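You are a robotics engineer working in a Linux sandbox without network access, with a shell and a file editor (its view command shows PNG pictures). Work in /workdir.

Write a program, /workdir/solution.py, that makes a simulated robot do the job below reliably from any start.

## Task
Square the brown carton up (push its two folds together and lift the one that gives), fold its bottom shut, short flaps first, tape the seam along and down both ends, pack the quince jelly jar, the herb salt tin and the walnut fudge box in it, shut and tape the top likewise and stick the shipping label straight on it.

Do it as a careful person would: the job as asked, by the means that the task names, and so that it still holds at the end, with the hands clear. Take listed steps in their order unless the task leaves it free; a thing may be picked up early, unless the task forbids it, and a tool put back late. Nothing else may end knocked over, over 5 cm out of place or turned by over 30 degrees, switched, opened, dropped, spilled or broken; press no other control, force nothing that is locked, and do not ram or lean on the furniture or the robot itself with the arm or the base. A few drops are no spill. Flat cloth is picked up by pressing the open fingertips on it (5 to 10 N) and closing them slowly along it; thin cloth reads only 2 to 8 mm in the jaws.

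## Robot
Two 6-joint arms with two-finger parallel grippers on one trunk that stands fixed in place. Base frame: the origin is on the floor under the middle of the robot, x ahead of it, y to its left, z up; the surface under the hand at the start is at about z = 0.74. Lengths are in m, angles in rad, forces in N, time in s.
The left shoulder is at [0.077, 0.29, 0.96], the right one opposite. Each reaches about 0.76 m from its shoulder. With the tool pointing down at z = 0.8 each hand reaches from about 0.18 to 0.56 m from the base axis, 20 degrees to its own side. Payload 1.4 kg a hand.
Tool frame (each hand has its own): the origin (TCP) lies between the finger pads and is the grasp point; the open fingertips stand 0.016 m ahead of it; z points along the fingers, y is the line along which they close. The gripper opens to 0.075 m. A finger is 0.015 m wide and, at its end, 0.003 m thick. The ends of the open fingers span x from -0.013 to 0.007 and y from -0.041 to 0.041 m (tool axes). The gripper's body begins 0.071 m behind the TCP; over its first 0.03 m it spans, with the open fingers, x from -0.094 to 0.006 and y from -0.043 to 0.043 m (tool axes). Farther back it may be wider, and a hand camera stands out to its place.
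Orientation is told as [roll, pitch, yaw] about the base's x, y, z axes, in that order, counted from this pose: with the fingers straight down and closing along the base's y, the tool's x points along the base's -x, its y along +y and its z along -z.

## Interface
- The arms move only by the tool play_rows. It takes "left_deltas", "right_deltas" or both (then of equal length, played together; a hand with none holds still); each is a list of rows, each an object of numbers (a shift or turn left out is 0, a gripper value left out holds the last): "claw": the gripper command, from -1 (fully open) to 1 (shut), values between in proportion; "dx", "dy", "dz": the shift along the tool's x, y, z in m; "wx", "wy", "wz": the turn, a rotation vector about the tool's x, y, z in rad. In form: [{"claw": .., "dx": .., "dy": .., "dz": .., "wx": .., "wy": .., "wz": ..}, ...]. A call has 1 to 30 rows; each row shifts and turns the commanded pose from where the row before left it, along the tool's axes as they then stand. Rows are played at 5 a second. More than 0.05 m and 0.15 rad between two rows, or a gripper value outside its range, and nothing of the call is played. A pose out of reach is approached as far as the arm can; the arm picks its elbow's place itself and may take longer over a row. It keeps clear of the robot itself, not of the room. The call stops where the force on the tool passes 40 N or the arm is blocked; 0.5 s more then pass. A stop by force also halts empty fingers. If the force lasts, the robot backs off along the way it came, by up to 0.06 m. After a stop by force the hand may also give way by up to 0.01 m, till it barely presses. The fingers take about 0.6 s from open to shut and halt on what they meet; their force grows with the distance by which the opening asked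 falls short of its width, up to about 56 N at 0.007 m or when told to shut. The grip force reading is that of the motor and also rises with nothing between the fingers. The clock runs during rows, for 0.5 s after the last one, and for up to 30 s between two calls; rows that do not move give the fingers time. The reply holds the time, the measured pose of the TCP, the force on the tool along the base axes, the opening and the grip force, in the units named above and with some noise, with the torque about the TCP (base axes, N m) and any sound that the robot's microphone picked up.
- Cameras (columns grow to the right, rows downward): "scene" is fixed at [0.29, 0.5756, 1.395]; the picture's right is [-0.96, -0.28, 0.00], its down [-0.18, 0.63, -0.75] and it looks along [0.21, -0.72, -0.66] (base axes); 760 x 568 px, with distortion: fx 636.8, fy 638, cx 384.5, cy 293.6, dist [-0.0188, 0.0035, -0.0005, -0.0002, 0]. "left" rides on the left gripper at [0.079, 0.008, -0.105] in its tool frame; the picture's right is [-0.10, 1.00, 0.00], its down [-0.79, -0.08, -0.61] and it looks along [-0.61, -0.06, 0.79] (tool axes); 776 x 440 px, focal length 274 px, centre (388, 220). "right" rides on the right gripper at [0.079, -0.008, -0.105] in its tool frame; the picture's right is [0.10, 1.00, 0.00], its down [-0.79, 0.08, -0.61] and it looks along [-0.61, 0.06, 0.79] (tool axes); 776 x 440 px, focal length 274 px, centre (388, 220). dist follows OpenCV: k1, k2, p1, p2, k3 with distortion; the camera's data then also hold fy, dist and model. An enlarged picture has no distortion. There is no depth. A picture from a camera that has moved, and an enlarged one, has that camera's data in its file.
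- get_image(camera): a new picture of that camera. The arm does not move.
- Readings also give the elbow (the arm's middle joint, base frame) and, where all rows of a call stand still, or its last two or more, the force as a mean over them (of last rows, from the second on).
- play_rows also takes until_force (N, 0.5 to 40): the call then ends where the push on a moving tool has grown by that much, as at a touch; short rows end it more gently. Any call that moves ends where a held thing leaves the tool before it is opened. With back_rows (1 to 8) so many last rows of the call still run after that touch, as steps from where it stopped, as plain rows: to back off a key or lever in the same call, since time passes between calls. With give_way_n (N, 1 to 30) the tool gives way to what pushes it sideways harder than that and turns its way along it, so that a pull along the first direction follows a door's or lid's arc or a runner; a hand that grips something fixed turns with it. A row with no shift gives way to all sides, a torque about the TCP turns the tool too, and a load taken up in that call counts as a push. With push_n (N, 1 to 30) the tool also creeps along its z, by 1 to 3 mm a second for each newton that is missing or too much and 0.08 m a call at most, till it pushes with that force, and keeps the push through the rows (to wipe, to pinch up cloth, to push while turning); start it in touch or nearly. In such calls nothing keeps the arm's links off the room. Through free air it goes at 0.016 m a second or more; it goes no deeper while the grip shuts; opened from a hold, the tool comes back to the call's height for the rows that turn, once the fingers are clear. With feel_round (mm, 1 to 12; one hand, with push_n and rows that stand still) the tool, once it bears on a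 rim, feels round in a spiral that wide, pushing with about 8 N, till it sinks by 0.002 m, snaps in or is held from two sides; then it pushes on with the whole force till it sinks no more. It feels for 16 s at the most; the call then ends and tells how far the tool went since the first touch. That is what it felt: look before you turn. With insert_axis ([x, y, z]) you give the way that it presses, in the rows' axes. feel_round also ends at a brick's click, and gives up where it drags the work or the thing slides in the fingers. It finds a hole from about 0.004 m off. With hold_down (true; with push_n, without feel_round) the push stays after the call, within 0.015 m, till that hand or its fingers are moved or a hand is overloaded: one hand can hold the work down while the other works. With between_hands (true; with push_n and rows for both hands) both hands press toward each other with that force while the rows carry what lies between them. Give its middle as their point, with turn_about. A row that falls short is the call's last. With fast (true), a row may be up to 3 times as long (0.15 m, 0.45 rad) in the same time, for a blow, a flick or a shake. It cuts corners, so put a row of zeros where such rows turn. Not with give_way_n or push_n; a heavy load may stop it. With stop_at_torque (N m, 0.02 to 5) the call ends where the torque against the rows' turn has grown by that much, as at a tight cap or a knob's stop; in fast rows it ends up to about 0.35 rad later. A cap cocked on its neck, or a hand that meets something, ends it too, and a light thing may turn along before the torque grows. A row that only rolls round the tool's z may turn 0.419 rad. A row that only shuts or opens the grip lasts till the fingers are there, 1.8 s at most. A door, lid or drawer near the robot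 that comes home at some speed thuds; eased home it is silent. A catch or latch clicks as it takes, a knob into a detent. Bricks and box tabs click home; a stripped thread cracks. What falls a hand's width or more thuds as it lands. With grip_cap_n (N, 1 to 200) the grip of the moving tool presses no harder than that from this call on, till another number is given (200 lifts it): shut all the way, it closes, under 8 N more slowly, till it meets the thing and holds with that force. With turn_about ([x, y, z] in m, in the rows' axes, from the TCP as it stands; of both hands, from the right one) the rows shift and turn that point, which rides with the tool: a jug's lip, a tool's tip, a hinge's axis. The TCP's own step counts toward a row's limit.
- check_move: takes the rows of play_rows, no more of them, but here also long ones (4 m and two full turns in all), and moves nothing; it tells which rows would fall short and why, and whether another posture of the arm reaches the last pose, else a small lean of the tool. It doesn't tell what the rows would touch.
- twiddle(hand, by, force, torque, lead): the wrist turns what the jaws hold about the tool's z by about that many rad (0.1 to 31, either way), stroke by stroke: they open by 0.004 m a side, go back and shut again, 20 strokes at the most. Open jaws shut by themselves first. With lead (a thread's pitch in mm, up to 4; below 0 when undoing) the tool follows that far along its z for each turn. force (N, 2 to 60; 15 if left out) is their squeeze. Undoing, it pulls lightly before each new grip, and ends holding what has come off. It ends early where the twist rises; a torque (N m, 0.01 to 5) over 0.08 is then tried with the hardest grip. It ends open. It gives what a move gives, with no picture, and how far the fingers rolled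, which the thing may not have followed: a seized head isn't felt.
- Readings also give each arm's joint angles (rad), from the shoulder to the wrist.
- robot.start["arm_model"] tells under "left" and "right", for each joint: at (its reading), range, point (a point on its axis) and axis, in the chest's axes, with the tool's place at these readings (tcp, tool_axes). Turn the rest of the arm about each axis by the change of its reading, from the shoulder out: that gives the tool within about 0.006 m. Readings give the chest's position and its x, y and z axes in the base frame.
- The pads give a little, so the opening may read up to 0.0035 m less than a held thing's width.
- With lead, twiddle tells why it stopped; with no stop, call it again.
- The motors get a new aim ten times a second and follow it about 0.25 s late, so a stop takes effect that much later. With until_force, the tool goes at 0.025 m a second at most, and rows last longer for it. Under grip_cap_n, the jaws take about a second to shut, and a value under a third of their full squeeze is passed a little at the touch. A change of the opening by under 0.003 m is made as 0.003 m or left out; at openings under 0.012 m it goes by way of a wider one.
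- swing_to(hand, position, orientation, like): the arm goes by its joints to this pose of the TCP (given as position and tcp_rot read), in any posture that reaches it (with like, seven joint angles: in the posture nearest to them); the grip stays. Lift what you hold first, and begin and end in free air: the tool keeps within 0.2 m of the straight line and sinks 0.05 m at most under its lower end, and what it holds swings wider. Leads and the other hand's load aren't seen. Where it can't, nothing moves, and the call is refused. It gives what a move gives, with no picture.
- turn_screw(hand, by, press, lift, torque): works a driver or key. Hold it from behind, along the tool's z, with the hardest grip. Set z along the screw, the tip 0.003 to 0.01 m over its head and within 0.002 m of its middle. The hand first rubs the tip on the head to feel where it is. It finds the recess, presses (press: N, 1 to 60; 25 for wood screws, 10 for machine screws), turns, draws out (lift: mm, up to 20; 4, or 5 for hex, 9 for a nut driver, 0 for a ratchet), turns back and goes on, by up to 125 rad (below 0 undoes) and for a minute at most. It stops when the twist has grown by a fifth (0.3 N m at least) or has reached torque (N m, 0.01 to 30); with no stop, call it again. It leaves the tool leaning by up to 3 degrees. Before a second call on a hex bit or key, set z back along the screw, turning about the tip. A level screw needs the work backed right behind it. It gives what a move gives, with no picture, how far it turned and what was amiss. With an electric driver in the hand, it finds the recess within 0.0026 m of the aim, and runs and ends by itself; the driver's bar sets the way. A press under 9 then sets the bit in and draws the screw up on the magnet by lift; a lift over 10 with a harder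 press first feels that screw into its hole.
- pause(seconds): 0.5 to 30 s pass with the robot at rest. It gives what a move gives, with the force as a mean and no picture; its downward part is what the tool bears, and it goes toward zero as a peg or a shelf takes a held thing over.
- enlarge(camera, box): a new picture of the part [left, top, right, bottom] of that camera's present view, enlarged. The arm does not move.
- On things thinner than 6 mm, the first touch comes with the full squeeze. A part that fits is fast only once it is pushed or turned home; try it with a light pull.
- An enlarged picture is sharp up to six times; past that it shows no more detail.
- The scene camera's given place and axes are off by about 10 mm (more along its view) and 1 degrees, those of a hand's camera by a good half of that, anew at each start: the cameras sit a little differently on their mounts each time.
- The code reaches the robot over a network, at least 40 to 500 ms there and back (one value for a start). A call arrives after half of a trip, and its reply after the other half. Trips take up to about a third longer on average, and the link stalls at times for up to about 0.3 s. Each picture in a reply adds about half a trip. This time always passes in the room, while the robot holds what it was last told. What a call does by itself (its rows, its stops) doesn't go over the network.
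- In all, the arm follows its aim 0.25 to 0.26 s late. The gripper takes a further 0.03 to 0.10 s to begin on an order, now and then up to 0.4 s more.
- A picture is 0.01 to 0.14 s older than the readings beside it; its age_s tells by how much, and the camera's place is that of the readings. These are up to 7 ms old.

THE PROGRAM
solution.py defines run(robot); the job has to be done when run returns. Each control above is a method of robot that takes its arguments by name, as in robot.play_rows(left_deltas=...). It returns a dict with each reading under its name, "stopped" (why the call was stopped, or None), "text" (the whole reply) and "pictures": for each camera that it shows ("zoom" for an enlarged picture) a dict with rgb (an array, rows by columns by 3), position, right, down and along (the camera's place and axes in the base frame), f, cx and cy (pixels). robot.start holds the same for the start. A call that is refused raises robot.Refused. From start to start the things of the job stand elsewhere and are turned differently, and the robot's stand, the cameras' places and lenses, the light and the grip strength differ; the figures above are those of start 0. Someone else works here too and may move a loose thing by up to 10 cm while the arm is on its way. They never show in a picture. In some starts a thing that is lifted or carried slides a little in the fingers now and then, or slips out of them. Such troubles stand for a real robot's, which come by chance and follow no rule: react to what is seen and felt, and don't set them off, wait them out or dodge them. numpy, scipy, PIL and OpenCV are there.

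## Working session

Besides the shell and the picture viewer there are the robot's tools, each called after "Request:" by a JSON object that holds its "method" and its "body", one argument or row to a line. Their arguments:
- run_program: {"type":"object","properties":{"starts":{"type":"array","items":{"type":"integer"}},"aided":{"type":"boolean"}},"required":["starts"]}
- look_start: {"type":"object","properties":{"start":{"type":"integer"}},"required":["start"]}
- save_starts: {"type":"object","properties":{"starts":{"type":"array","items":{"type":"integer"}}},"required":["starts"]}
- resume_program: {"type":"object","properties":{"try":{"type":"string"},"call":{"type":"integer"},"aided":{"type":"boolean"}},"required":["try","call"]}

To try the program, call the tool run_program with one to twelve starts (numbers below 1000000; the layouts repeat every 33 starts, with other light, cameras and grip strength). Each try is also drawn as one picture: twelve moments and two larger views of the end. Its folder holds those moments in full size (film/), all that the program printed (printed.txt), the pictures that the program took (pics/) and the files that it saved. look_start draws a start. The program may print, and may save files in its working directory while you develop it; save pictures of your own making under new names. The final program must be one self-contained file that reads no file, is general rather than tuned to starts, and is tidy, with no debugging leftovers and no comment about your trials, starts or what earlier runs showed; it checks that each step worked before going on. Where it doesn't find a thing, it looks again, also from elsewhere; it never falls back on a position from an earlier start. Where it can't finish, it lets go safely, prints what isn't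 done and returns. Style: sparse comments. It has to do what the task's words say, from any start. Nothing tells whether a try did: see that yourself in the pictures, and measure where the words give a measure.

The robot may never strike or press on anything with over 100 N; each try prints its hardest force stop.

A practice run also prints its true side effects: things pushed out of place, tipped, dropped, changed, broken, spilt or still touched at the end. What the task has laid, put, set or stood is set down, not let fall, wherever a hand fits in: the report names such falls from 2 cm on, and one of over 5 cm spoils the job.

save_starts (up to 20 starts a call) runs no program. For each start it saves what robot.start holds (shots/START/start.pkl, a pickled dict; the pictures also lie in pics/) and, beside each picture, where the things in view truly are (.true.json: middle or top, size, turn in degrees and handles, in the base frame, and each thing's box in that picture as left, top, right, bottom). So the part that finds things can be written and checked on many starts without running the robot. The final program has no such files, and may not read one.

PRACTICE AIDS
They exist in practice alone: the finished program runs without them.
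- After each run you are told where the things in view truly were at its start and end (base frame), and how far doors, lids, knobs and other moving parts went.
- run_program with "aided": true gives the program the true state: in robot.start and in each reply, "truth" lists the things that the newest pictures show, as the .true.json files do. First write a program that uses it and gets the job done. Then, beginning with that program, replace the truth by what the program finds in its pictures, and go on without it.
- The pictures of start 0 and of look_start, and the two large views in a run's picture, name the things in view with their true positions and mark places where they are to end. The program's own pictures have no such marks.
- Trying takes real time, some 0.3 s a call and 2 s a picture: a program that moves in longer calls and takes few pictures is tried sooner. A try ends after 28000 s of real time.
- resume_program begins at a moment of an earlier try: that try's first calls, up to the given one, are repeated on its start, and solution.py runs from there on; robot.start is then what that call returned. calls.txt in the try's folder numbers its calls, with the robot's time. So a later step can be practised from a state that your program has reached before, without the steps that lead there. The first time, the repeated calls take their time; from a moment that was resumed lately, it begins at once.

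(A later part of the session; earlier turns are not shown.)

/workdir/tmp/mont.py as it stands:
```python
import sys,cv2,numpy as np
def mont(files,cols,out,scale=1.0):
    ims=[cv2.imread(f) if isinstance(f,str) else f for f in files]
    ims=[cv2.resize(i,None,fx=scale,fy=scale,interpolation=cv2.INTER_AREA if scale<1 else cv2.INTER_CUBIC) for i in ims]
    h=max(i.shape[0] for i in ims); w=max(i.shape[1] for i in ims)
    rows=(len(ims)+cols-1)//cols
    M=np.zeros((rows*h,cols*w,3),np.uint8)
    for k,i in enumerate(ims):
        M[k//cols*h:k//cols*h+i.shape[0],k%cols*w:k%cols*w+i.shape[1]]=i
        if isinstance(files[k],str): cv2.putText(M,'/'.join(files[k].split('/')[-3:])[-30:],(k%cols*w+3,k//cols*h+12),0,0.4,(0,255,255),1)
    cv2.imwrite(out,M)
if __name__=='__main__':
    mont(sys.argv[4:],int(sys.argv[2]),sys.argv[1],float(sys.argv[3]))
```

```bash
cd /workdir && sed -n '/MARK s5/,$p' runs/099_start226/log.txt | cut -c1-220 | head -90
```

```text
MARK s5 call 437
[445 769s] lead? [ 416 -180  795] yaw=115 up=-1.00 wall=91.8  | err=[ 2.  -1.1 -0.2] rot=[-0.   0.  -0.4] wall-1.0  slr:0.50/2.4 slrr:0.53/1.7 
[456 783s] lead [ 483 -204  795] yaw=133 up=-1.00 wall=91.8  | err=[ 1.6 -1.4 -0.2] rot=[ 0.  -0.   1.3] wall-1.4  slr:0.62/1.9 
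[459 791s] pick_up box at [370 151] moved [1 0] err [3.7 0.2] -0.6 tilt 0 1
[470 809s] put_down box at [305 -20] moved [-5  0] err [1.8 0.4] -0.3 tilt 0 1
[473 817s] pick_up box at [303 -22] moved [-2 -2] err [-0.1 -1.3] -0.2 tilt 0 1
[478 824s] stow [ 483 -204  795] yaw=133 up=-1.00 wall=91.8  | err=[ 1.5 -0.7 -0.2] rot=[-0.   0.   0.6] wall-0.6  sl:0.89/2.8 
[485 838s] (stowed) [ 483 -204  795] yaw=133 up=-1.00 wall=91.8  l:[ 517 -130  264] e=[ 3 -2 -1] r:[  8 -29 -76] e=[-1  1  3]
[491 850s] pick_up jar at [548 219] moved [1 1] err [0.3 1.8] -0.0 tilt 0 1
[501 868s] put_down jar at [306 -18] moved [-4  2] err [2.5 0.8] 0.0 tilt 0 1
[504 875s] pick_up jar at [303 -19] moved [-2 -2] err [ 0.2 -1.1] 0.0 tilt 0 1
[512 884s] stow [ 483 -204  795] yaw=132 up=-1.00 wall=91.8  | err=[ 1.4 -0.8 -0.2] rot=[ 0.  -0.   0.3] wall-0.1  sl:0.92/2.6 
[516 894s] (stowed) [ 483 -204  795] yaw=132 up=-1.00 wall=91.8  l:[ 516 -127  264] e=[ 2  0 -2] r:[  5  22 -45] e=[0 0 3]
[522 906s] pick_up tin at [460 178] moved [0 1] err [2.7 0.9] 0.0 tilt 0 1
[531 922s] put_down tin at [304 -19] moved [-6  1] err [2.4 0.4] 0.0 tilt 0 1
[534 929s] pick_up tin at [302 -21] moved [-2 -2] err [ 0.2 -1.8] 0.0 tilt 0 1
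[539 935s] stow [ 483 -204  795] yaw=132 up=-1.00 wall=91.8  | err=[ 1.3 -0.7 -0.2] rot=[ 0.  -0.   0.1] wall+0.2  sl:0.92/2.6 
  TEXT 540 stopped in row 5 (right hand): the held thing left the tool; the commanded pose is now the measured one
[540 940s] HITCH the arm was stopped (stopped in row 5 (right hand): the held thing left the tool; the commanded pose is now the measured one)
[541 940s] (HITCH the arm was stopped (stopped in row 5 (right hand): the held thing left the tool; the commanded pose is now the measured one)) [ 483 -204  795] yaw=132 up=-1.00 wall=91.8  l:[ 516 -129  262] e=[0 0 0] r
Starting afresh, since the arm was stopped (stopped in row 5 (right hand): the held thing left the tool; the commanded pose is now the measured one).
[556 967s] let_be tin at [358 -13] moved [-10 -11] err [-29.2  -5. ] 0.0 tilt 90 3
[559 967s] persist [ 483 -204  795] yaw=133 up=-1.00 wall=91.8  | err=[ 2.2 -0.2 -0.2] rot=[ 0.  -0.   0.4] wall-0.1 bb+6 slr:0.65/1.6 
  low l take the tin: m=-1.98 z=[-0.57 -0.07 -0.82]
     p=[396  -8 769] z=[-0.57 -0.07 -0.82] q=[0.57 1.61 0.24 1.8  1.2  0.6 ] m=-0.58 sheet  -13
     p=[396  -8 829] z=[-0.57 -0.07 -0.82] q=[0.57 1.5  0.24 1.9  1.2  0.6 ] m=-0.59 table 30
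[560 971s] HITCH the left hand finds no way to take the tin
[561 971s] (HITCH the left hand finds no way to take the tin) [ 483 -204  795] yaw=133 up=-1.00 wall=91.8  l:[ 514 -128  266] e=[-1 -1  0] r:[121 214 224] e=[0 2 0]
Starting afresh, since the left hand finds no way to take the tin.
[572 985s] persist [ 483 -204  795] yaw=133 up=-1.00 wall=91.8  | err=[ 1.8 -0.3 -0.2] rot=[ 0.  -0.   0.2] wall-0.0 bb+6 slr:0.66/1.6 
  low l take the tin: m=-1.98 z=[-0.57 -0.07 -0.82]
     p=[396  -8 769] z=[-0.57 -0.07 -0.82] q=[0.57 1.61 0.24 1.8  1.2  0.6 ] m=-0.58 sheet  -13
     p=[396  -8 829] z=[-0.57 -0.07 -0.82] q=[0.57 1.5  0.24 1.9  1.2  0.6 ] m=-0.59 table 30
[573 987s] HITCH the left hand finds no way to take the tin
[574 987s] (HITCH the left hand finds no way to take the tin) [ 483 -204  795] yaw=133 up=-1.00 wall=91.8  l:[ 513 -126  265] e=[-1  1 -1] r:[120 210 225] e=[-1 -1  0]
Starting afresh, since the left hand finds no way to take the tin.
[585 1001s] persist [ 483 -204  795] yaw=133 up=-1.00 wall=91.8  | err=[ 1.8 -0.4 -0.2] rot=[ 0.  -0.   0.2] wall-0.0 bb+6 slr:0.65/1.6 
  low l take the tin: m=-1.98 z=[-0.57 -0.07 -0.82]
     p=[396  -8 769] z=[-0.57 -0.07 -0.82] q=[0.57 1.61 0.24 1.8  1.2  0.6 ] m=-0.58 sheet  -13
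     p=[396  -8 829] z=[-0.57 -0.07 -0.82] q=[0.57 1.5  0.24 1.9  1.2  0.6 ] m=-0.59 table 30
[586 1003s] HITCH the left hand finds no way to take the tin
[587 1003s] (HITCH the left hand finds no way to take the tin) [ 483 -204  795] yaw=133 up=-1.00 wall=91.8  l:[ 513 -128  266] e=[-1 -1  1] r:[119 211 226] e=[-1  0  1]
Starting afresh, since the left hand finds no way to take the tin.
[598 1017s] persist [ 483 -204  795] yaw=133 up=-1.00 wall=91.8  | err=[ 1.7 -0.4 -0.2] rot=[ 0.  -0.   0.1] wall-0.0 bb+7 slr:0.63/1.6 
  low l take the tin: m=-1.98 z=[-0.57 -0.07 -0.82]
     p=[396  -8 769] z=[-0.57 -0.07 -0.82] q=[0.57 1.61 0.24 1.8  1.2  0.6 ] m=-0.58 sheet  -13
     p=[396  -8 829] z=[-0.57 -0.07 -0.82] q=[0.57 1.5  0.24 1.9  1.2  0.6 ] m=-0.59 table 30
[599 1019s] HITCH the left hand finds no way to take the tin
[600 1019s] (HITCH the left hand finds no way to take the tin) [ 483 -204  795] yaw=133 up=-1.00 wall=91.8  l:[ 514 -128  266] e=[-1  0  1] r:[119 210 225] e=[-2 -1  0]
Starting afresh, since the left hand finds no way to take the tin.
[611 1033s] persist [ 483 -204  795] yaw=133 up=-1.00 wall=91.8  | err=[ 1.9 -0.5 -0.2] rot=[ 0.  -0.   0.2] wall+0.0 bb+6 slr:0.64/1.6 
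FAILED 6 the left hand finds no way to take the tin
```

```bash
cd /workdir && sed -n '/MARK s8/,$p' runs/099_start219/log.txt | cut -c1-230 | head -50; echo ------; awk '/MARK ready1/{c++} c>=1' runs/099_start220/log.txt | cut -c1-200 | head -62
```

```text
MARK s8 call 564
[566 898s] stick_label [ 484 -202  795] yaw=133 up=-1.00 wall=91.2 bb=90 lb=90 | err=[-0.6  0.3 -0.3] rot=[-0.  -0.  -0.5] wall+0.2  sl:0.66/2.0 
[569 906s] take_label label at [560 207] moved [0 2] err [ 0.9 -0.1] 0.1 tilt 0 1
  label sl [ 1.5 -2.4 -2.5 -3.7  7.   0.1] 0.62 [2.  1.5 1.8] true [-1 -1 -7] -5.2 27
[578 920s] stick_label [ 484 -202  795] yaw=133 up=-1.00 wall=91.2 bb=90 fb=90 lb=90 rb=90 | err=[-2.8 -1.3 -0.2] rot=[-0. -0. -0.] wall-0.1  sl:0.76/2.1 
  label slr [ 0.4 -3.9 -1.6 -0.   0.   0. ] 0.51 [0.7 0.8 1.2] true [ 1 -3  1] -0.9 0
  label slrr [ 0.5 -3.1 -1.7 -0.   0.   0. ] 0.63 [0.6 0.6 1. ] true [ 1 -3  1] -0.9 0
MARK s9 call 611
[613 978s] pick_up gun at [ 311 -529] moved [15  3] err [12.  4.] -0.1 tilt 0 1
[616 983s] HITCH no free way for the right hand
[617 983s] (HITCH no free way for the right hand) [ 484 -202  795] yaw=133 up=-1.00 wall=91.2 bb=90 lb=90 l:[ 515 -128  263] e=[ 1  0 -2] r:[-122  413  -66] e=[-3  1  1]
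Starting afresh, since no free way for the right hand.
  SHORT 620 move let_be left hand out of reach, approached as far as the arm can
  TEXT 620 left hand out of reach, approached as far as the arm can: row 6 (row 6: joint 4 at its end (1 is at the shoulder); short by 0.004 m and 0.0 rad)
[629 1017s] put_down gun at [ 306 -529] moved [-5  0] err [7.7 4.9] 0.3 tilt 0 1
[633 1021s] persist [ 484 -202  795] yaw=133 up=-1.00 wall=91.2 bb=90 fb=90 lb=90 rb=90 | err=[-0.2  0.3 -0.2] rot=[-0.  -0.  -0.4] wall+0.2  slr:0.54/1.9 
[639 1037s] reach_gun gun at [ 296 -494] moved [-4 12] err [ 1.7 -0.2] 0.3 tilt 0 1
[641 1042s] pick_up gun at [ 299 -496] moved [ 3 -2] err [ 4.6 -1.9] 0.8 tilt 0 1
[650 1064s] put_down gun at [ 454 -347] moved [-9 -2] err [-2.4 -0.9] 0.7 tilt 0 1
MARK s10 call 651
------
MARK ready1 call 526
   527 [-135.  -48.   84.    0.    0.] at [-134    2  -47] w 21.6 F [-6. -3. -4.] 
   528 [-120.5  -48.    84.     1.5    0. ] at [-128   -1  -44] w 21.6 F [-7. -3. -2.] 
  TEXT 529 heard: rip
   529 [-120.5  -48.    84.     5.5    0.5] at [-131   -3  -44] w 21.8 F [-9. -0. -5.] 
  TEXT 530 heard: rip
   530 [-120.5  -35.    84.     5.5    0.8] at [-130   -4  -30] w 21.6 F [-6.  1. -8.] 
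   531 [-120.5  -24.    84.     5.5    0.7] at [-130   -4  -18] w 21.6 F [-6.  0. -8.] 
  TEXT 532 heard: rip
   532 [-120.5  -14.    84.     5.5    0.5] at [-130   -4   -9] w 21.6 F [-6.  1. -8.] 
   533 [-120.5  -14.    84.     1.5    0.5] at [-126   -3   -6] w 21.8 F [-3. -1. -6.] 
   534 [-118.5    6.    84.     1.5    0.3] at [-119   -4   14] w 21.8 F [ 0.  1. -6.] 
   535 [-110.     9.    83.     1.5   -0.5] at [-113   -8   20] w 21.8 F [-5. -3. -0.] 
  TEXT 536 heard: rip
   536 [-110.     8.4   82.     2.7   -5. ] at [-114  -10   23] w 21.6 F [-6. -1.  4.] 
   537 [-110.     9.    82.     1.    -0.5] at [-111   -9   20] w 21.8 F [-1. -0. -4.] 
   538 [-97.  13.  80.   1.   0.] at [-93  -7  21] w 21.8 F [-5. -2. -1.] 
  TEXT 539 heard: rip
   539 [-97.   12.   80.    0.5  -6. ] at [-95  -9  24] w 21.8 F [-4. -1.  6.] 
   540 [-70.   12.   74.    0.5  -6. ] at [-80  -7  24] w 21.6 F [-4. -1.  4.] 
  TEXT 546 heard: rip
   546 [ 0.  12.  56.   0.5 -6. ] at [ -3 -10  26] w 21.6 F [-1. -2.  4.] 
  TEXT 547 heard: rip
   547 [50.  12.  48.   0.5 -6. ] at [ 43 -12  28] w 21.6 F [-1. -1.  6.] 
   548 [98.  12.  43.   0.5 -6. ] at [ 92 -10  27] w 21.6 F [-3.  3.  2.] 
   549 [100.   12.   42.    0.5  -2. ] at [96 -8 25] w 21.6 F [-2. -0.  2.] 
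   550 [110.    8.4  42.    0.   -1.5] at [103  -7  25] w 21.6 F [-2.  4. -2.] 
   551 [110.    8.4  42.   -1.8  -5. ] at [104  -9  27] w 21.6 F [-0.  2.  3.] 
   552 [111.   9.  41.   0.  -1.] at [105  -6  25] w 21.6 F [-1.  2. -1.] 
  TEXT 553 heard: snap, rip
   553 [121.5   3.   39.    0.   -0.3] at [119  -5  15] w 21.8 F [ 0.  0. -1.] 
   554 [120.5 -13.   35.   -1.   -0.3] at [122   1 -16] w 21.6 F [ 1. -1. -2.] 
  TEXT 555 heard: rip
   555 [120.5 -13.   35.   -5.5  -0.6] at [122  -1 -13] w 21.8 F [ 4. -2. -2.] 
  TEXT 556 heard: rip
   556 [120.5 -23.   31.   -5.5  -0.8] at [123   2 -26] w 21.6 F [ 4. -0. -2.] 
   557 [120.5 -33.   30.   -5.5  -0.8] at [122   2 -34] w 21.6 F [ 5. -1. -1.] 
  TEXT 558 heard: snap, rip
   558 [120.5 -43.   30.   -5.5  -0.8] at [122   2 -43] w 21.6 F [ 6.  1. -1.] 
   559 [120.5 -46.   38.   -4.5  -0.3] at [121   0 -44] w 21.6 F [ 7. -3. -6.] 
   560 [120.5 -46.   44.   -4.5  -0.3] at [119   2 -45] w 21.6 F [ 5. -1. -7.] 
  TEXT 561 heard: snap
   561 [120.5 -46.   50.   -4.5  -0.3] at [120   3 -46] w 21.6 F [ 5.  1. -8.] 
   562 [120.5 -46.   50.    0.    0. ] at [120   4 -46] w 21.6 F [ 0.  0. -8.] 
   563 [145.5 -46.   50.    0.    0. ] at [147   1 -47] w 21.6 F [-2.  3. -4.] 
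[564 1074s] (cut) [ 483 -203  795] yaw=131 up=-1.00 wall=91.0 bb=90 fb=90 lb=90 rb=90 l:[ 59 -57   6] e=[0 4 6] r:[145   1 -47] e=[ 1  1 -1]
[567 1078s] (lifted) [ 483 -203  795] yaw=131 up=-1.00 wall=91.0 bb=90 fb=90 lb=90 rb=90 l:[ 74 -65  30] e=[0 6 0] r:[145   1 -46] e=[1 2 0]
[569 1083s] (left gone) [ 483 -203  795] yaw=131 up=-1.00 wall=91.0 bb=90 fb=90 lb=90 rb=90 l:[ 518 -109  265] e=[0 1 0] r:[146   1 -46] e=[1 2 0]
[576 1101s] put_down gun at [ 366 -679] moved [ 9 -8] err [ 4.2 -2. ] 1.7 tilt 0 1
[578 1101s] taped [ 483 -203  795] yaw=131 up=-1.00 wall=91.0 bb=90 lb=90 | err=[ 2.1 -0.7 -0.2] rot=[0.  0.  0.6] wall+0.7  sl:0.75/2.0 
  tape slrrr 0.7857142857142857
[589 1132s] HITCH the tape does not run all the way
[590 1132s] (HITCH the tape does not run all the way) [ 483 -203  795] yaw=131 up=-1.00 wall=91.0 bb=90 fb=90 lb=90 rb=90 l:[ 521 -109  261] e=[ 2  0 -4] r:[-269  455  -35] e=[-1  4  1]
Starting afresh, since the tape does not run all the way.
[601 1151s] persist [ 483 -203  795] yaw=131 up=-1.00 wall=91.0 bb=90 fb=90 lb=90 rb=90 | err=[ 2.7 -0.7 -0.3] rot=[0.  0.  0.8] wall+0.2  slr:0.73/1.6 
[605 1160s] hold_shut? [ 483 -203  795] yaw=131 up=-1.00 wall=91.0 bb=90 fb=90 lb=90 rb=90 | err=[ 2.9 -0.2 -0.3] rot=[0.  0.  0.9] wall-0.1  slr:0.79/1.7 
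[611 1172s] (pressed) [ 483 -203  795] yaw=131 up=-1.00 wall=91.0 bb=90 fb=90 lb=90 rb=90 l:[35  1  3] e=[-3  2  4] r:[114 219 223] e=[ 1  3 -1]
[614 1172s] hold_shut? [ 483 -203  795] yaw=131 up=-1.00 wall=91.0 bb=90 fb=90 lb=90 rb=90 | err=[ 2.9 -0.2 -0.3] rot=[0.  0.  0.6] wall+0.0  slr:0.66/1.8 
  low r take the gun: m=0.33 z=[ 0.34  0.02 -0.94]
[616 1180s] pick_up gun at [ 365 -679] moved [-1 -1] err [ 3.1 -2.8] 1.6 tilt 0 1
MARK ready1 call 627
   628 [-135.  -48.   84.    0.    0.] at [-134   -2  -45] w 21.6 F [-5. -3. -4.] 
```

```bash
cd /workdir && awk '/MARK ready1/{c++} c>=1' runs/099_start221/log.txt | cut -c1-200 | head -58; echo -----; grep -n -B6 -A8 "TEXT 255" runs/099_start221/log.txt | cut -c1-250; sed -n '60,75p' runs/099_start223/calls.txt | cut -c1-200
```

```text
MARK ready1 call 560
   561 [-135.  -48.   84.    0.    0.] at [-137   -1  -49] w 21.7 F [-6. -3. -3.] 
   562 [-120.5  -48.    84.     1.5    0. ] at [-124   -3  -47] w 21.7 F [-7. -3. -4.] 
  TEXT 563 heard: rip
   563 [-120.5  -48.    84.     5.5    0.5] at [-127   -5  -44] w 21.7 F [-10.  -2.  -4.] 
  TEXT 564 heard: rip
   564 [-120.5  -35.    84.     5.5    0.8] at [-126   -6  -30] w 21.7 F [-5.  1. -9.] 
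   565 [-120.5  -24.    84.     5.5    0.7] at [-126   -6  -18] w 21.7 F [-6. -0. -8.] 
  TEXT 566 heard: rip
   566 [-120.5  -14.    84.     5.5    0.5] at [-126   -6   -9] w 21.7 F [-6. -0. -9.] 
   567 [-120.5  -14.    84.     1.5    0.5] at [-122   -4   -9] w 21.7 F [-3. -0. -6.] 
   568 [-118.5    6.    84.     1.5    0.3] at [-117   -4   11] w 21.7 F [-0.  0. -6.] 
   569 [-110.     9.    83.     1.5   -0.5] at [-112   -8   17] w 21.7 F [-6. -2. -0.] 
   570 [-110.     8.4   82.     2.7   -5. ] at [-114  -14   17] w 21.7 F [-5. -4.  2.] 
   571 [-110.     9.    82.     1.    -0.5] at [-112  -10   14] w 21.7 F [-2. -1. -6.] 
   572 [-97.  13.  80.   1.   0.] at [-95  -8  18] w 21.7 F [-5. -4. -1.] 
   573 [-97.   12.   80.    0.5  -6. ] at [-100   -9   21] w 21.7 F [-3. -2.  4.] 
  TEXT 574 heard: rip
   574 [-70.   12.   74.    0.5  -6. ] at [-79  -8  21] w 21.7 F [-3. -2.  3.] 
  TEXT 580 heard: rip
   580 [ 0.  12.  56.   0.5 -6. ] at [-2 -6 20] w 21.7 F [-1. -4.  4.] 
   581 [50.  12.  48.   0.5 -6. ] at [ 46 -11  21] w 21.7 F [-1. -0.  4.] 
  TEXT 582 heard: snap
   582 [98.  12.  43.   0.5 -6. ] at [93 -8 20] w 21.7 F [-2.  3.  1.] 
   583 [100.   12.   42.    0.5  -2. ] at [97 -7 19] w 21.7 F [-2.  0. -0.] 
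   584 [110.    8.4  42.    0.   -1.5] at [108  -7  19] w 21.7 F [-1.  4. -2.] 
   585 [110.    8.4  42.   -1.8  -5. ] at [118   0  -3] w 21.7 F [-0.  1. -2.] 
   586 [111.   9.  41.   0.  -1.] at [120  -4   3] w 21.7 F [-1.  2. -4.] 
   587 [121.5   3.   39.    0.   -0.3] at [127  -4   3] w 21.7 F [ 0.  0. -1.] 
   588 [120.5 -13.   35.   -1.   -0.3] at [121   3 -15] w 21.7 F [ 1.  0. -2.] 
  TEXT 589 heard: rip
   589 [120.5 -13.   35.   -5.5  -0.6] at [120   0 -12] w 21.7 F [ 5.  0. -0.] 
   590 [120.5 -23.   31.   -5.5  -0.8] at [121   2 -27] w 21.7 F [ 4. -1. -1.] 
  TEXT 591 heard: rip
   591 [120.5 -33.   30.   -5.5  -0.8] at [120   2 -35] w 21.7 F [ 5.  0. -1.] 
   592 [120.5 -43.   30.   -5.5  -0.8] at [120   2 -42] w 21.7 F [ 5.  0. -0.] 
   593 [120.5 -46.   38.   -4.5  -0.3] at [120  -1 -43] w 21.7 F [ 7. -2. -5.] 
  TEXT 594 heard: snap, rip, snap, rip
   594 [120.5 -46.   44.   -4.5  -0.3] at [119   0 -45] w 21.7 F [ 6. -3. -6.] 
  TEXT 595 heard: snap, rip, snap, rip, snap
   595 [120.5 -46.   50.   -4.5  -0.3] at [118   3 -47] w 21.7 F [ 6.  2. -6.] 
   596 [120.5 -46.   50.    0.    0. ] at [118   3 -47] w 21.7 F [ 1. -1. -9.] 
   597 [145.5 -46.   50.    0.    0. ] at [148  -2 -44] w 21.7 F [-2.  4. -5.] 
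[598 961s] (cut) [ 483 -206  795] yaw=131 up=-1.00 wall=91.1 bb=90 fb=90 lb=90 rb=90 l:[ 57 -59   8] e=[-3  2  8] r:[148  -5 -45] e=[ 2 -2  2]
[601 964s] (lifted) [ 483 -206  795] yaw=131 up=-1.00 wall=91.1 bb=90 fb=90 lb=90 rb=90 l:[ 74 -71  29] e=[0 2 2] r:[148  -4 -45] e=[ 1 -2  2]
[603 970s] (left gone) [ 483 -206  795] yaw=131 up=-1.00 wall=91.1 bb=90 fb=90 lb=90 rb=90 l:[ 520 -121  268] e=[ 1 -2  2] r:[148  -4 -44] e=[ 2 -2  2]
[610 985s] put_down gun at [ 457 -658] moved [10 -6] err [ 1.1 -0.6] 0.5 tilt 0 1
[612 985s] taped [ 483 -206  795] yaw=131 up=-1.00 wall=91.1  | err=[ 0.3 -0.5 -0.3] rot=[-0.   0.  -0.1] wall-0.1  sl:0.65/2.1 
  tape slrrr 0.5714285714285714
[623 1010s] HITCH the tape does not run all the way
[624 1010s] (HITCH the tape does not run all the way) [ 483 -206  795] yaw=131 up=-1.00 wall=91.1  l:[ 522 -122  264] e=[ 3 -3 -2] r:[-319  374  -33] e=[-3  2  1]
Starting afresh, since the tape does not run all the way.
[635 1027s] persist [ 483 -206  795] yaw=131 up=-1.00 wall=91.1 bb=90 fb=90 lb=90 rb=90 | err=[ 0.5 -0.6 -0.3] rot=[-0.  -0.   0.2] wall-0.2  slr:0.60/1.7 
[639 1034s] hold_shut? [ 483 -206  795] yaw=131 up=-1.00 wall=91.1 bb=90 fb=90 lb=90 rb=90 | err=[-0.1  0.  -0.3] rot=[-0.  -0.  -0.3] wall-0.1  slr:0.79/1.6 
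[645 1043s] (pressed) [ 483 -206  795] yaw=131 up=-1.00 wall=91.1 bb=90 fb=90 lb=90 rb=90 l:[52  3  5] e=[12  3  5] r:[118 213 222] e=[ 0  1 -3]
[648 1043s] hold_shut? [ 483 -206  795] yaw=131 up=-1.00 wall=91.1 bb=90 fb=90 lb=90 rb=90 | err=[ 2.2  0.4 -0.2] rot=[-0.  -0.   0.5] wall-0.2  slr:0.62/1.9 
[650 1050s] pick_up gun at [ 458 -659] moved [ 0 -1] err [ 1.2 -1.6] 0.5 tilt 0 1
MARK ready1 call 659
-----
49-[235 387s] let_spring [ 438 -176  866] yaw=133 up=-1.00 wall=88.0 bb=45 fb=44 lb=88 rb=88 | err=[0.3 0.  0.2] rot=[-0.   0.   0.3] wall-1.3  slr:0.79/1.8 
50-MARK s3 call 235
51-[239 392s] hold_shut? [ 438 -176  866] yaw=133 up=-1.00 wall=88.0 bb=45 fb=44 lb=88 rb=88 | err=[-0.8  0.5  0.1] rot=[ 0. -0. -0.] wall-1.2  slr:0.82/1.7 
52-[244 401s] (pressed) [ 438 -176  866] yaw=133 up=-1.00 wall=88.0 bb=90 fb=90 lb=90 rb=90 l:[45 -1  6] e=[ 5 -1  6] r:[ 70 198 151] e=[-3  2 -3]
53-[247 401s] hold_shut? [ 438 -176  866] yaw=133 up=-1.00 wall=88.0 bb=90 fb=90 lb=90 rb=90 | err=[-0.   0.8  0.1] rot=[ 0.   0.  -0.1] wall-1.2  slr:0.74/1.7 
54-[249 408s] pick_up gun at [ 351 -662] moved [-8 -2] err [ 1.  -1.8] 0.4 tilt 0 1
55:  TEXT 255 stopped in row 9 (right hand): the held thing left the tool; the commanded pose is now the measured one
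56-[255 418s] HITCH the arm was stopped (stopped in row 9 (right hand): the held thing left the tool; the commanded pose is now the measured one)
57-[256 418s] (HITCH the arm was stopped (stopped in row 9 (right hand): the held thing left the tool; the commanded pose is now the measured one)) [ 438 -176  866] yaw=133 up=-1.00 wall=88.0 bb=88 fb=87 lb=90 rb=90 l:[49 -2  3] e=[0 0 0] r:[-304  10
58-Starting afresh, since the arm was stopped (stopped in row 9 (right hand): the held thing left the tool; the commanded pose is now the measured one).
59-[268 446s] let_be gun at [ 444 -647] moved [-38 -69] err [1.4 0.1] 0.4 tilt 0 2
60-[271 446s] persist [ 440 -179  866] yaw=134 up=-1.00 wall=88.2 bb=53 fb=53 lb=88 rb=88 | err=[0.5 0.2 0.1] rot=[-0.   0.  -0.3] wall-0.6  slr:0.68/1.7 
61-[275 453s] hold_shut? [ 440 -179  866] yaw=134 up=-1.00 wall=88.2 bb=53 fb=53 lb=88 rb=88 | err=[-0.7 -0.2  0.1] rot=[ 0.   0.  -0.2] wall-1.3  slr:0.82/1.7 
62-[280 462s] (pressed) [ 441 -178  866] yaw=133 up=-1.00 wall=88.2 bb=90 fb=90 lb=90 rb=90 l:[45  2  5] e=[5 2 5] r:[ 76 197 153] e=[0 0 0]
63-[283 462s] hold_shut? [ 441 -178  866] yaw=133 up=-1.00 wall=88.2 bb=90 fb=90 lb=90 rb=90 | err=[-0.1  0.3  0.1] rot=[ 0.   0.  -0.1] wall-0.9  slr:0.78/1.7 
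60 164.4 s play_rows
61 167.7 s play_rows
62 168.1 s get_image
63 170.5 s play_rows
64 173.4 s play_rows
65 175.2 s play_rows
66 175.6 s get_image
67 177.4 s play_rows
68 178.5 s play_rows
69 180.2 s play_rows
70 181.3 s play_rows
71 181.7 s enlarge
72 182.4 s get_image
73 183.0 s get_image
```

```bash
cd /workdir && ls runs/099_start220/tape_* runs/099_start221/tape_*; cat tmp/t64.py; python tmp/t64.py runs/099_start221/$(ls runs/099_start221 | grep tape_ | sed -n 4p) && cp tmp/m.png tmp/m1.png; python tmp/t64.py runs/099_start220/$(ls runs/099_start220 | grep tape_ | sed -n 4p); python tmp/mont.py tmp/m2.png 1 0.8 tmp/m1.png tmp/m.png; sed -n 1,200p dev/lab.py | grep -n "def debug_roller" -A14
```

```text
runs/099_start220/tape_321_21_-100.pkl
runs/099_start220/tape_321_6_-15.pkl
runs/099_start220/tape_321_6_-5.pkl
runs/099_start220/tape_589_21_-100.pkl
runs/099_start220/tape_681_21_-100.pkl
runs/099_start220/tape_681_6_-15.pkl
runs/099_start220/tape_681_6_-5.pkl
runs/099_start221/tape_348_21_-100.pkl
runs/099_start221/tape_351_6_-15.pkl
runs/099_start221/tape_351_6_-5.pkl
runs/099_start221/tape_623_21_-100.pkl
runs/099_start221/tape_713_21_-100.pkl
runs/099_start221/tape_716_6_-15.pkl
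runs/099_start221/tape_716_6_-5.pkl
import sys,os,glob,re; os.environ['DRY']='1'; sys.path.insert(0,'/workdir/dev')
from lab import *
import __main__, lab
__main__.__dict__.update({k:v for k,v in lab.__dict__.items() if not k.startswith('__')})
from PIL import Image
views,F,lengths,t=pickle.load(open(sys.argv[1],'rb'))
along, across = np.meshgrid(lengths, (-.055, .055, -.008, .008))
P=apply(F, np.stack([along, across, 0 * along], -1))
for v in views:
    red=v.read(v.tinted((1,0,0),1),P); print(v.camera, (red[2:]-np.fmin(*red[:2])).round(2))
ims=[Image.fromarray(v.rgb) for v in views]; o=Image.new('RGB',(sum(i.width for i in ims),max(i.height for i in ims))); x=0
for i in ims: o.paste(i,(x,0)); x+=i.width
o.save('/workdir/tmp/m.png')
scene [[ 0.29  0.28  0.27  0.28  0.26  0.28  0.28  0.27  0.27  0.26  0.25  0.   -0.    0.01 -0.01  0.01  0.01 -0.01 -0.01 -0.    0.01]
 [ 0.28  0.28  0.27  0.28  0.27  0.27  0.28  0.27  0.27  0.25  0.04 -0.   -0.   -0.   -0.   -0.    0.   -0.01  0.   -0.   -0.01]]
left [[ 0.08  0.15  0.19  0.22  0.24  0.25  0.24  0.24  0.24  0.24  0.24  0.19  0.07  0.01  0.01  0.    0.01  0.   -0.   -0.    0.01]
 [ 0.11  0.16  0.2   0.23  0.24  0.25  0.25  0.24  0.25  0.25  0.24  0.15  0.04  0.   -0.01 -0.    0.01 -0.01  0.    0.    0.01]]
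right [[  nan   nan   nan   nan   nan  0.25  0.24  0.26  0.24  0.2   0.12 -0.02  0.01  0.01  0.01  0.    0.01 -0.    0.01 -0.01  0.  ]
 [  nan   nan   nan  0.28  0.3   0.24  0.24  0.27  0.3   0.22  0.01 -0.02  0.01  0.    0.01  0.01  0.01  0.01  0.01  0.    0.01]]
right [[  nan   nan   nan   nan  0.25  0.23  0.21  0.19  0.17  0.13  0.05 -0.    0.01  0.    0.01 -0.    0.   -0.01 -0.01 -0.01 -0.02]
 [  nan   nan   nan   nan  0.21  0.21  0.21  0.2   0.18  0.15  0.01 -0.    0.    0.    0.01 -0.    0.    0.   -0.   -0.   -0.  ]]
right [[ 0.27  0.26  0.26  0.26  0.27  0.27  0.28  0.27  0.26  0.25  0.17 -0.02 -0.01  0.    0.01  0.01  0.01 -0.02  0.01   nan   nan]
 [ 0.27  0.26  0.26  0.26  0.27  0.27  0.28  0.26  0.25  0.24  0.01 -0.02 -0.   -0.01  0.   -0.01 -0.    0.    0.01  0.03   nan]]
scene [[ 0.29  0.26  0.26  0.26  0.26  0.26  0.26  0.27  0.27  0.26  0.26  0.24  0.25  0.24 -0.01 -0.   -0.   -0.02  0.01  0.01  0.23]
 [ 0.29  0.26  0.26  0.26  0.26  0.26  0.26  0.27  0.26  0.26  0.26  0.25  0.25  0.24 -0.01 -0.   -0.   -0.01  0.01  0.2   0.24]]
left [[ 0.08  0.14  0.2   0.22  0.22  0.23  0.23  0.24  0.25  0.25  0.25  0.24  0.24  0.25  0.23  0.11  0.02  0.01 -0.    0.    0.11]
 [ 0.08  0.14  0.2   0.22  0.22  0.23  0.24  0.24  0.24  0.24  0.24  0.25  0.25  0.25  0.2   0.07  0.01 -0.   -0.    0.02  0.17]]
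right [[  nan   nan   nan  0.27  0.27  0.26  0.26  0.27  0.26  0.23  0.19  0.2   0.18  0.19  0.03  0.01  0.01 -0.   -0.    0.02  0.22]
 [  nan   nan  0.28  0.29  0.25  0.25  0.27  0.28  0.26  0.22  0.17  0.15  0.13  0.14  0.01  0.    0.    0.   -0.    0.13  0.22]]
right [[  nan   nan   nan   nan  0.28  0.29  0.25  0.21  0.16  0.09  0.01 -0.08 -0.14 -0.17 -0.03 -0.01 -0.   -0.   -0.02 -0.    0.13]
 [  nan   nan   nan   nan  0.24  0.23  0.23  0.2   0.15  0.09  0.02 -0.07 -0.13 -0.17  0.01 -0.01 -0.    0.01 -0.    0.04  0.13]]
right [[ 0.27  0.26  0.26  0.27  0.27  0.27  0.28  0.27  0.26  0.26  0.25  0.25  0.27  0.26  0.01  0.    0.   -0.02   nan   nan   nan]
 [ 0.28  0.26  0.26  0.27  0.27  0.28  0.29  0.28  0.25  0.25  0.24  0.25  0.26  0.26  0.   -0.   -0.01 -0.    0.01  0.2    nan]]
142:    def debug_roller(s,lid,H,place,along,up):
143-        if DRY or not OPT['roller']: return
144-        R=s['right']; G=R.now()@inv(H); r=s.r; t=''
145-        if OPT['roller']>1:
146-            s.truth.pop(NAMES['gun'],None); s.call('get_image',camera='scene'); g=s.truth.get(NAMES['gun'])
147-            if g:
148-                L=s.true().lid(); c,h=apply(s.M,g['centre']),apply(s.M,g['handles'][0]); Q=Rotation.align_vectors([h-c,G[:3,2]],[[-.094,-.017,0],EZ],[np.inf,1])[0].as_matrix()
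149-                t=f"true {mm(apply(inv(L),c+Q@(ROLLER-[0,0,.029])))} slip {deg(logr(G[:3,:3].T@Q)).round(0)} tilt {g['tilt']} lid {mm((inv(lid)@L)[:3,3])}"
150-        print(f"   {s.n} {np.array([*place,along,up])} at {mm(apply(inv(lid)@G,ROLLER))} w {R.width*1000:.1f} F {(lid[:3,:3].T@r['right_force']).round(0)}",t)
151-    def debug_tape(s,views,F,lengths):
152-        print('  tape',''.join(v.camera[0] for v in views),tape_cover(views,F,lengths)); pickle.dump((views,F,lengths,s.true()),open(f'tape_{s.n:03}_{len(lengths)}_{lengths[0]*1000:.0f}.pkl','wb'))
153-    def debug_label(s,views,L,x,share,errors):
154-        t=s.truth.get(NAMES['label']); print('  label',''.join(v.camera[0] for v in views),(x*[1000,1000,57,1000,57,57]).round(1),f'{share:.2f}',(errors[:3]*[1000,1000,57]).round(1),'true',mm(apply(s.M,t['centre'])-L[:3,3]),deg(wrap(rad(t['yaw']+90)+heading(s.M[:3,0])-heading(L[:3,0]),np.pi)).round(1),t['tilt'])
155-        pickle.dump((views,L),open(f'label_{s.n:03}.pkl','wb'))
156-    def mark(s,name):
```

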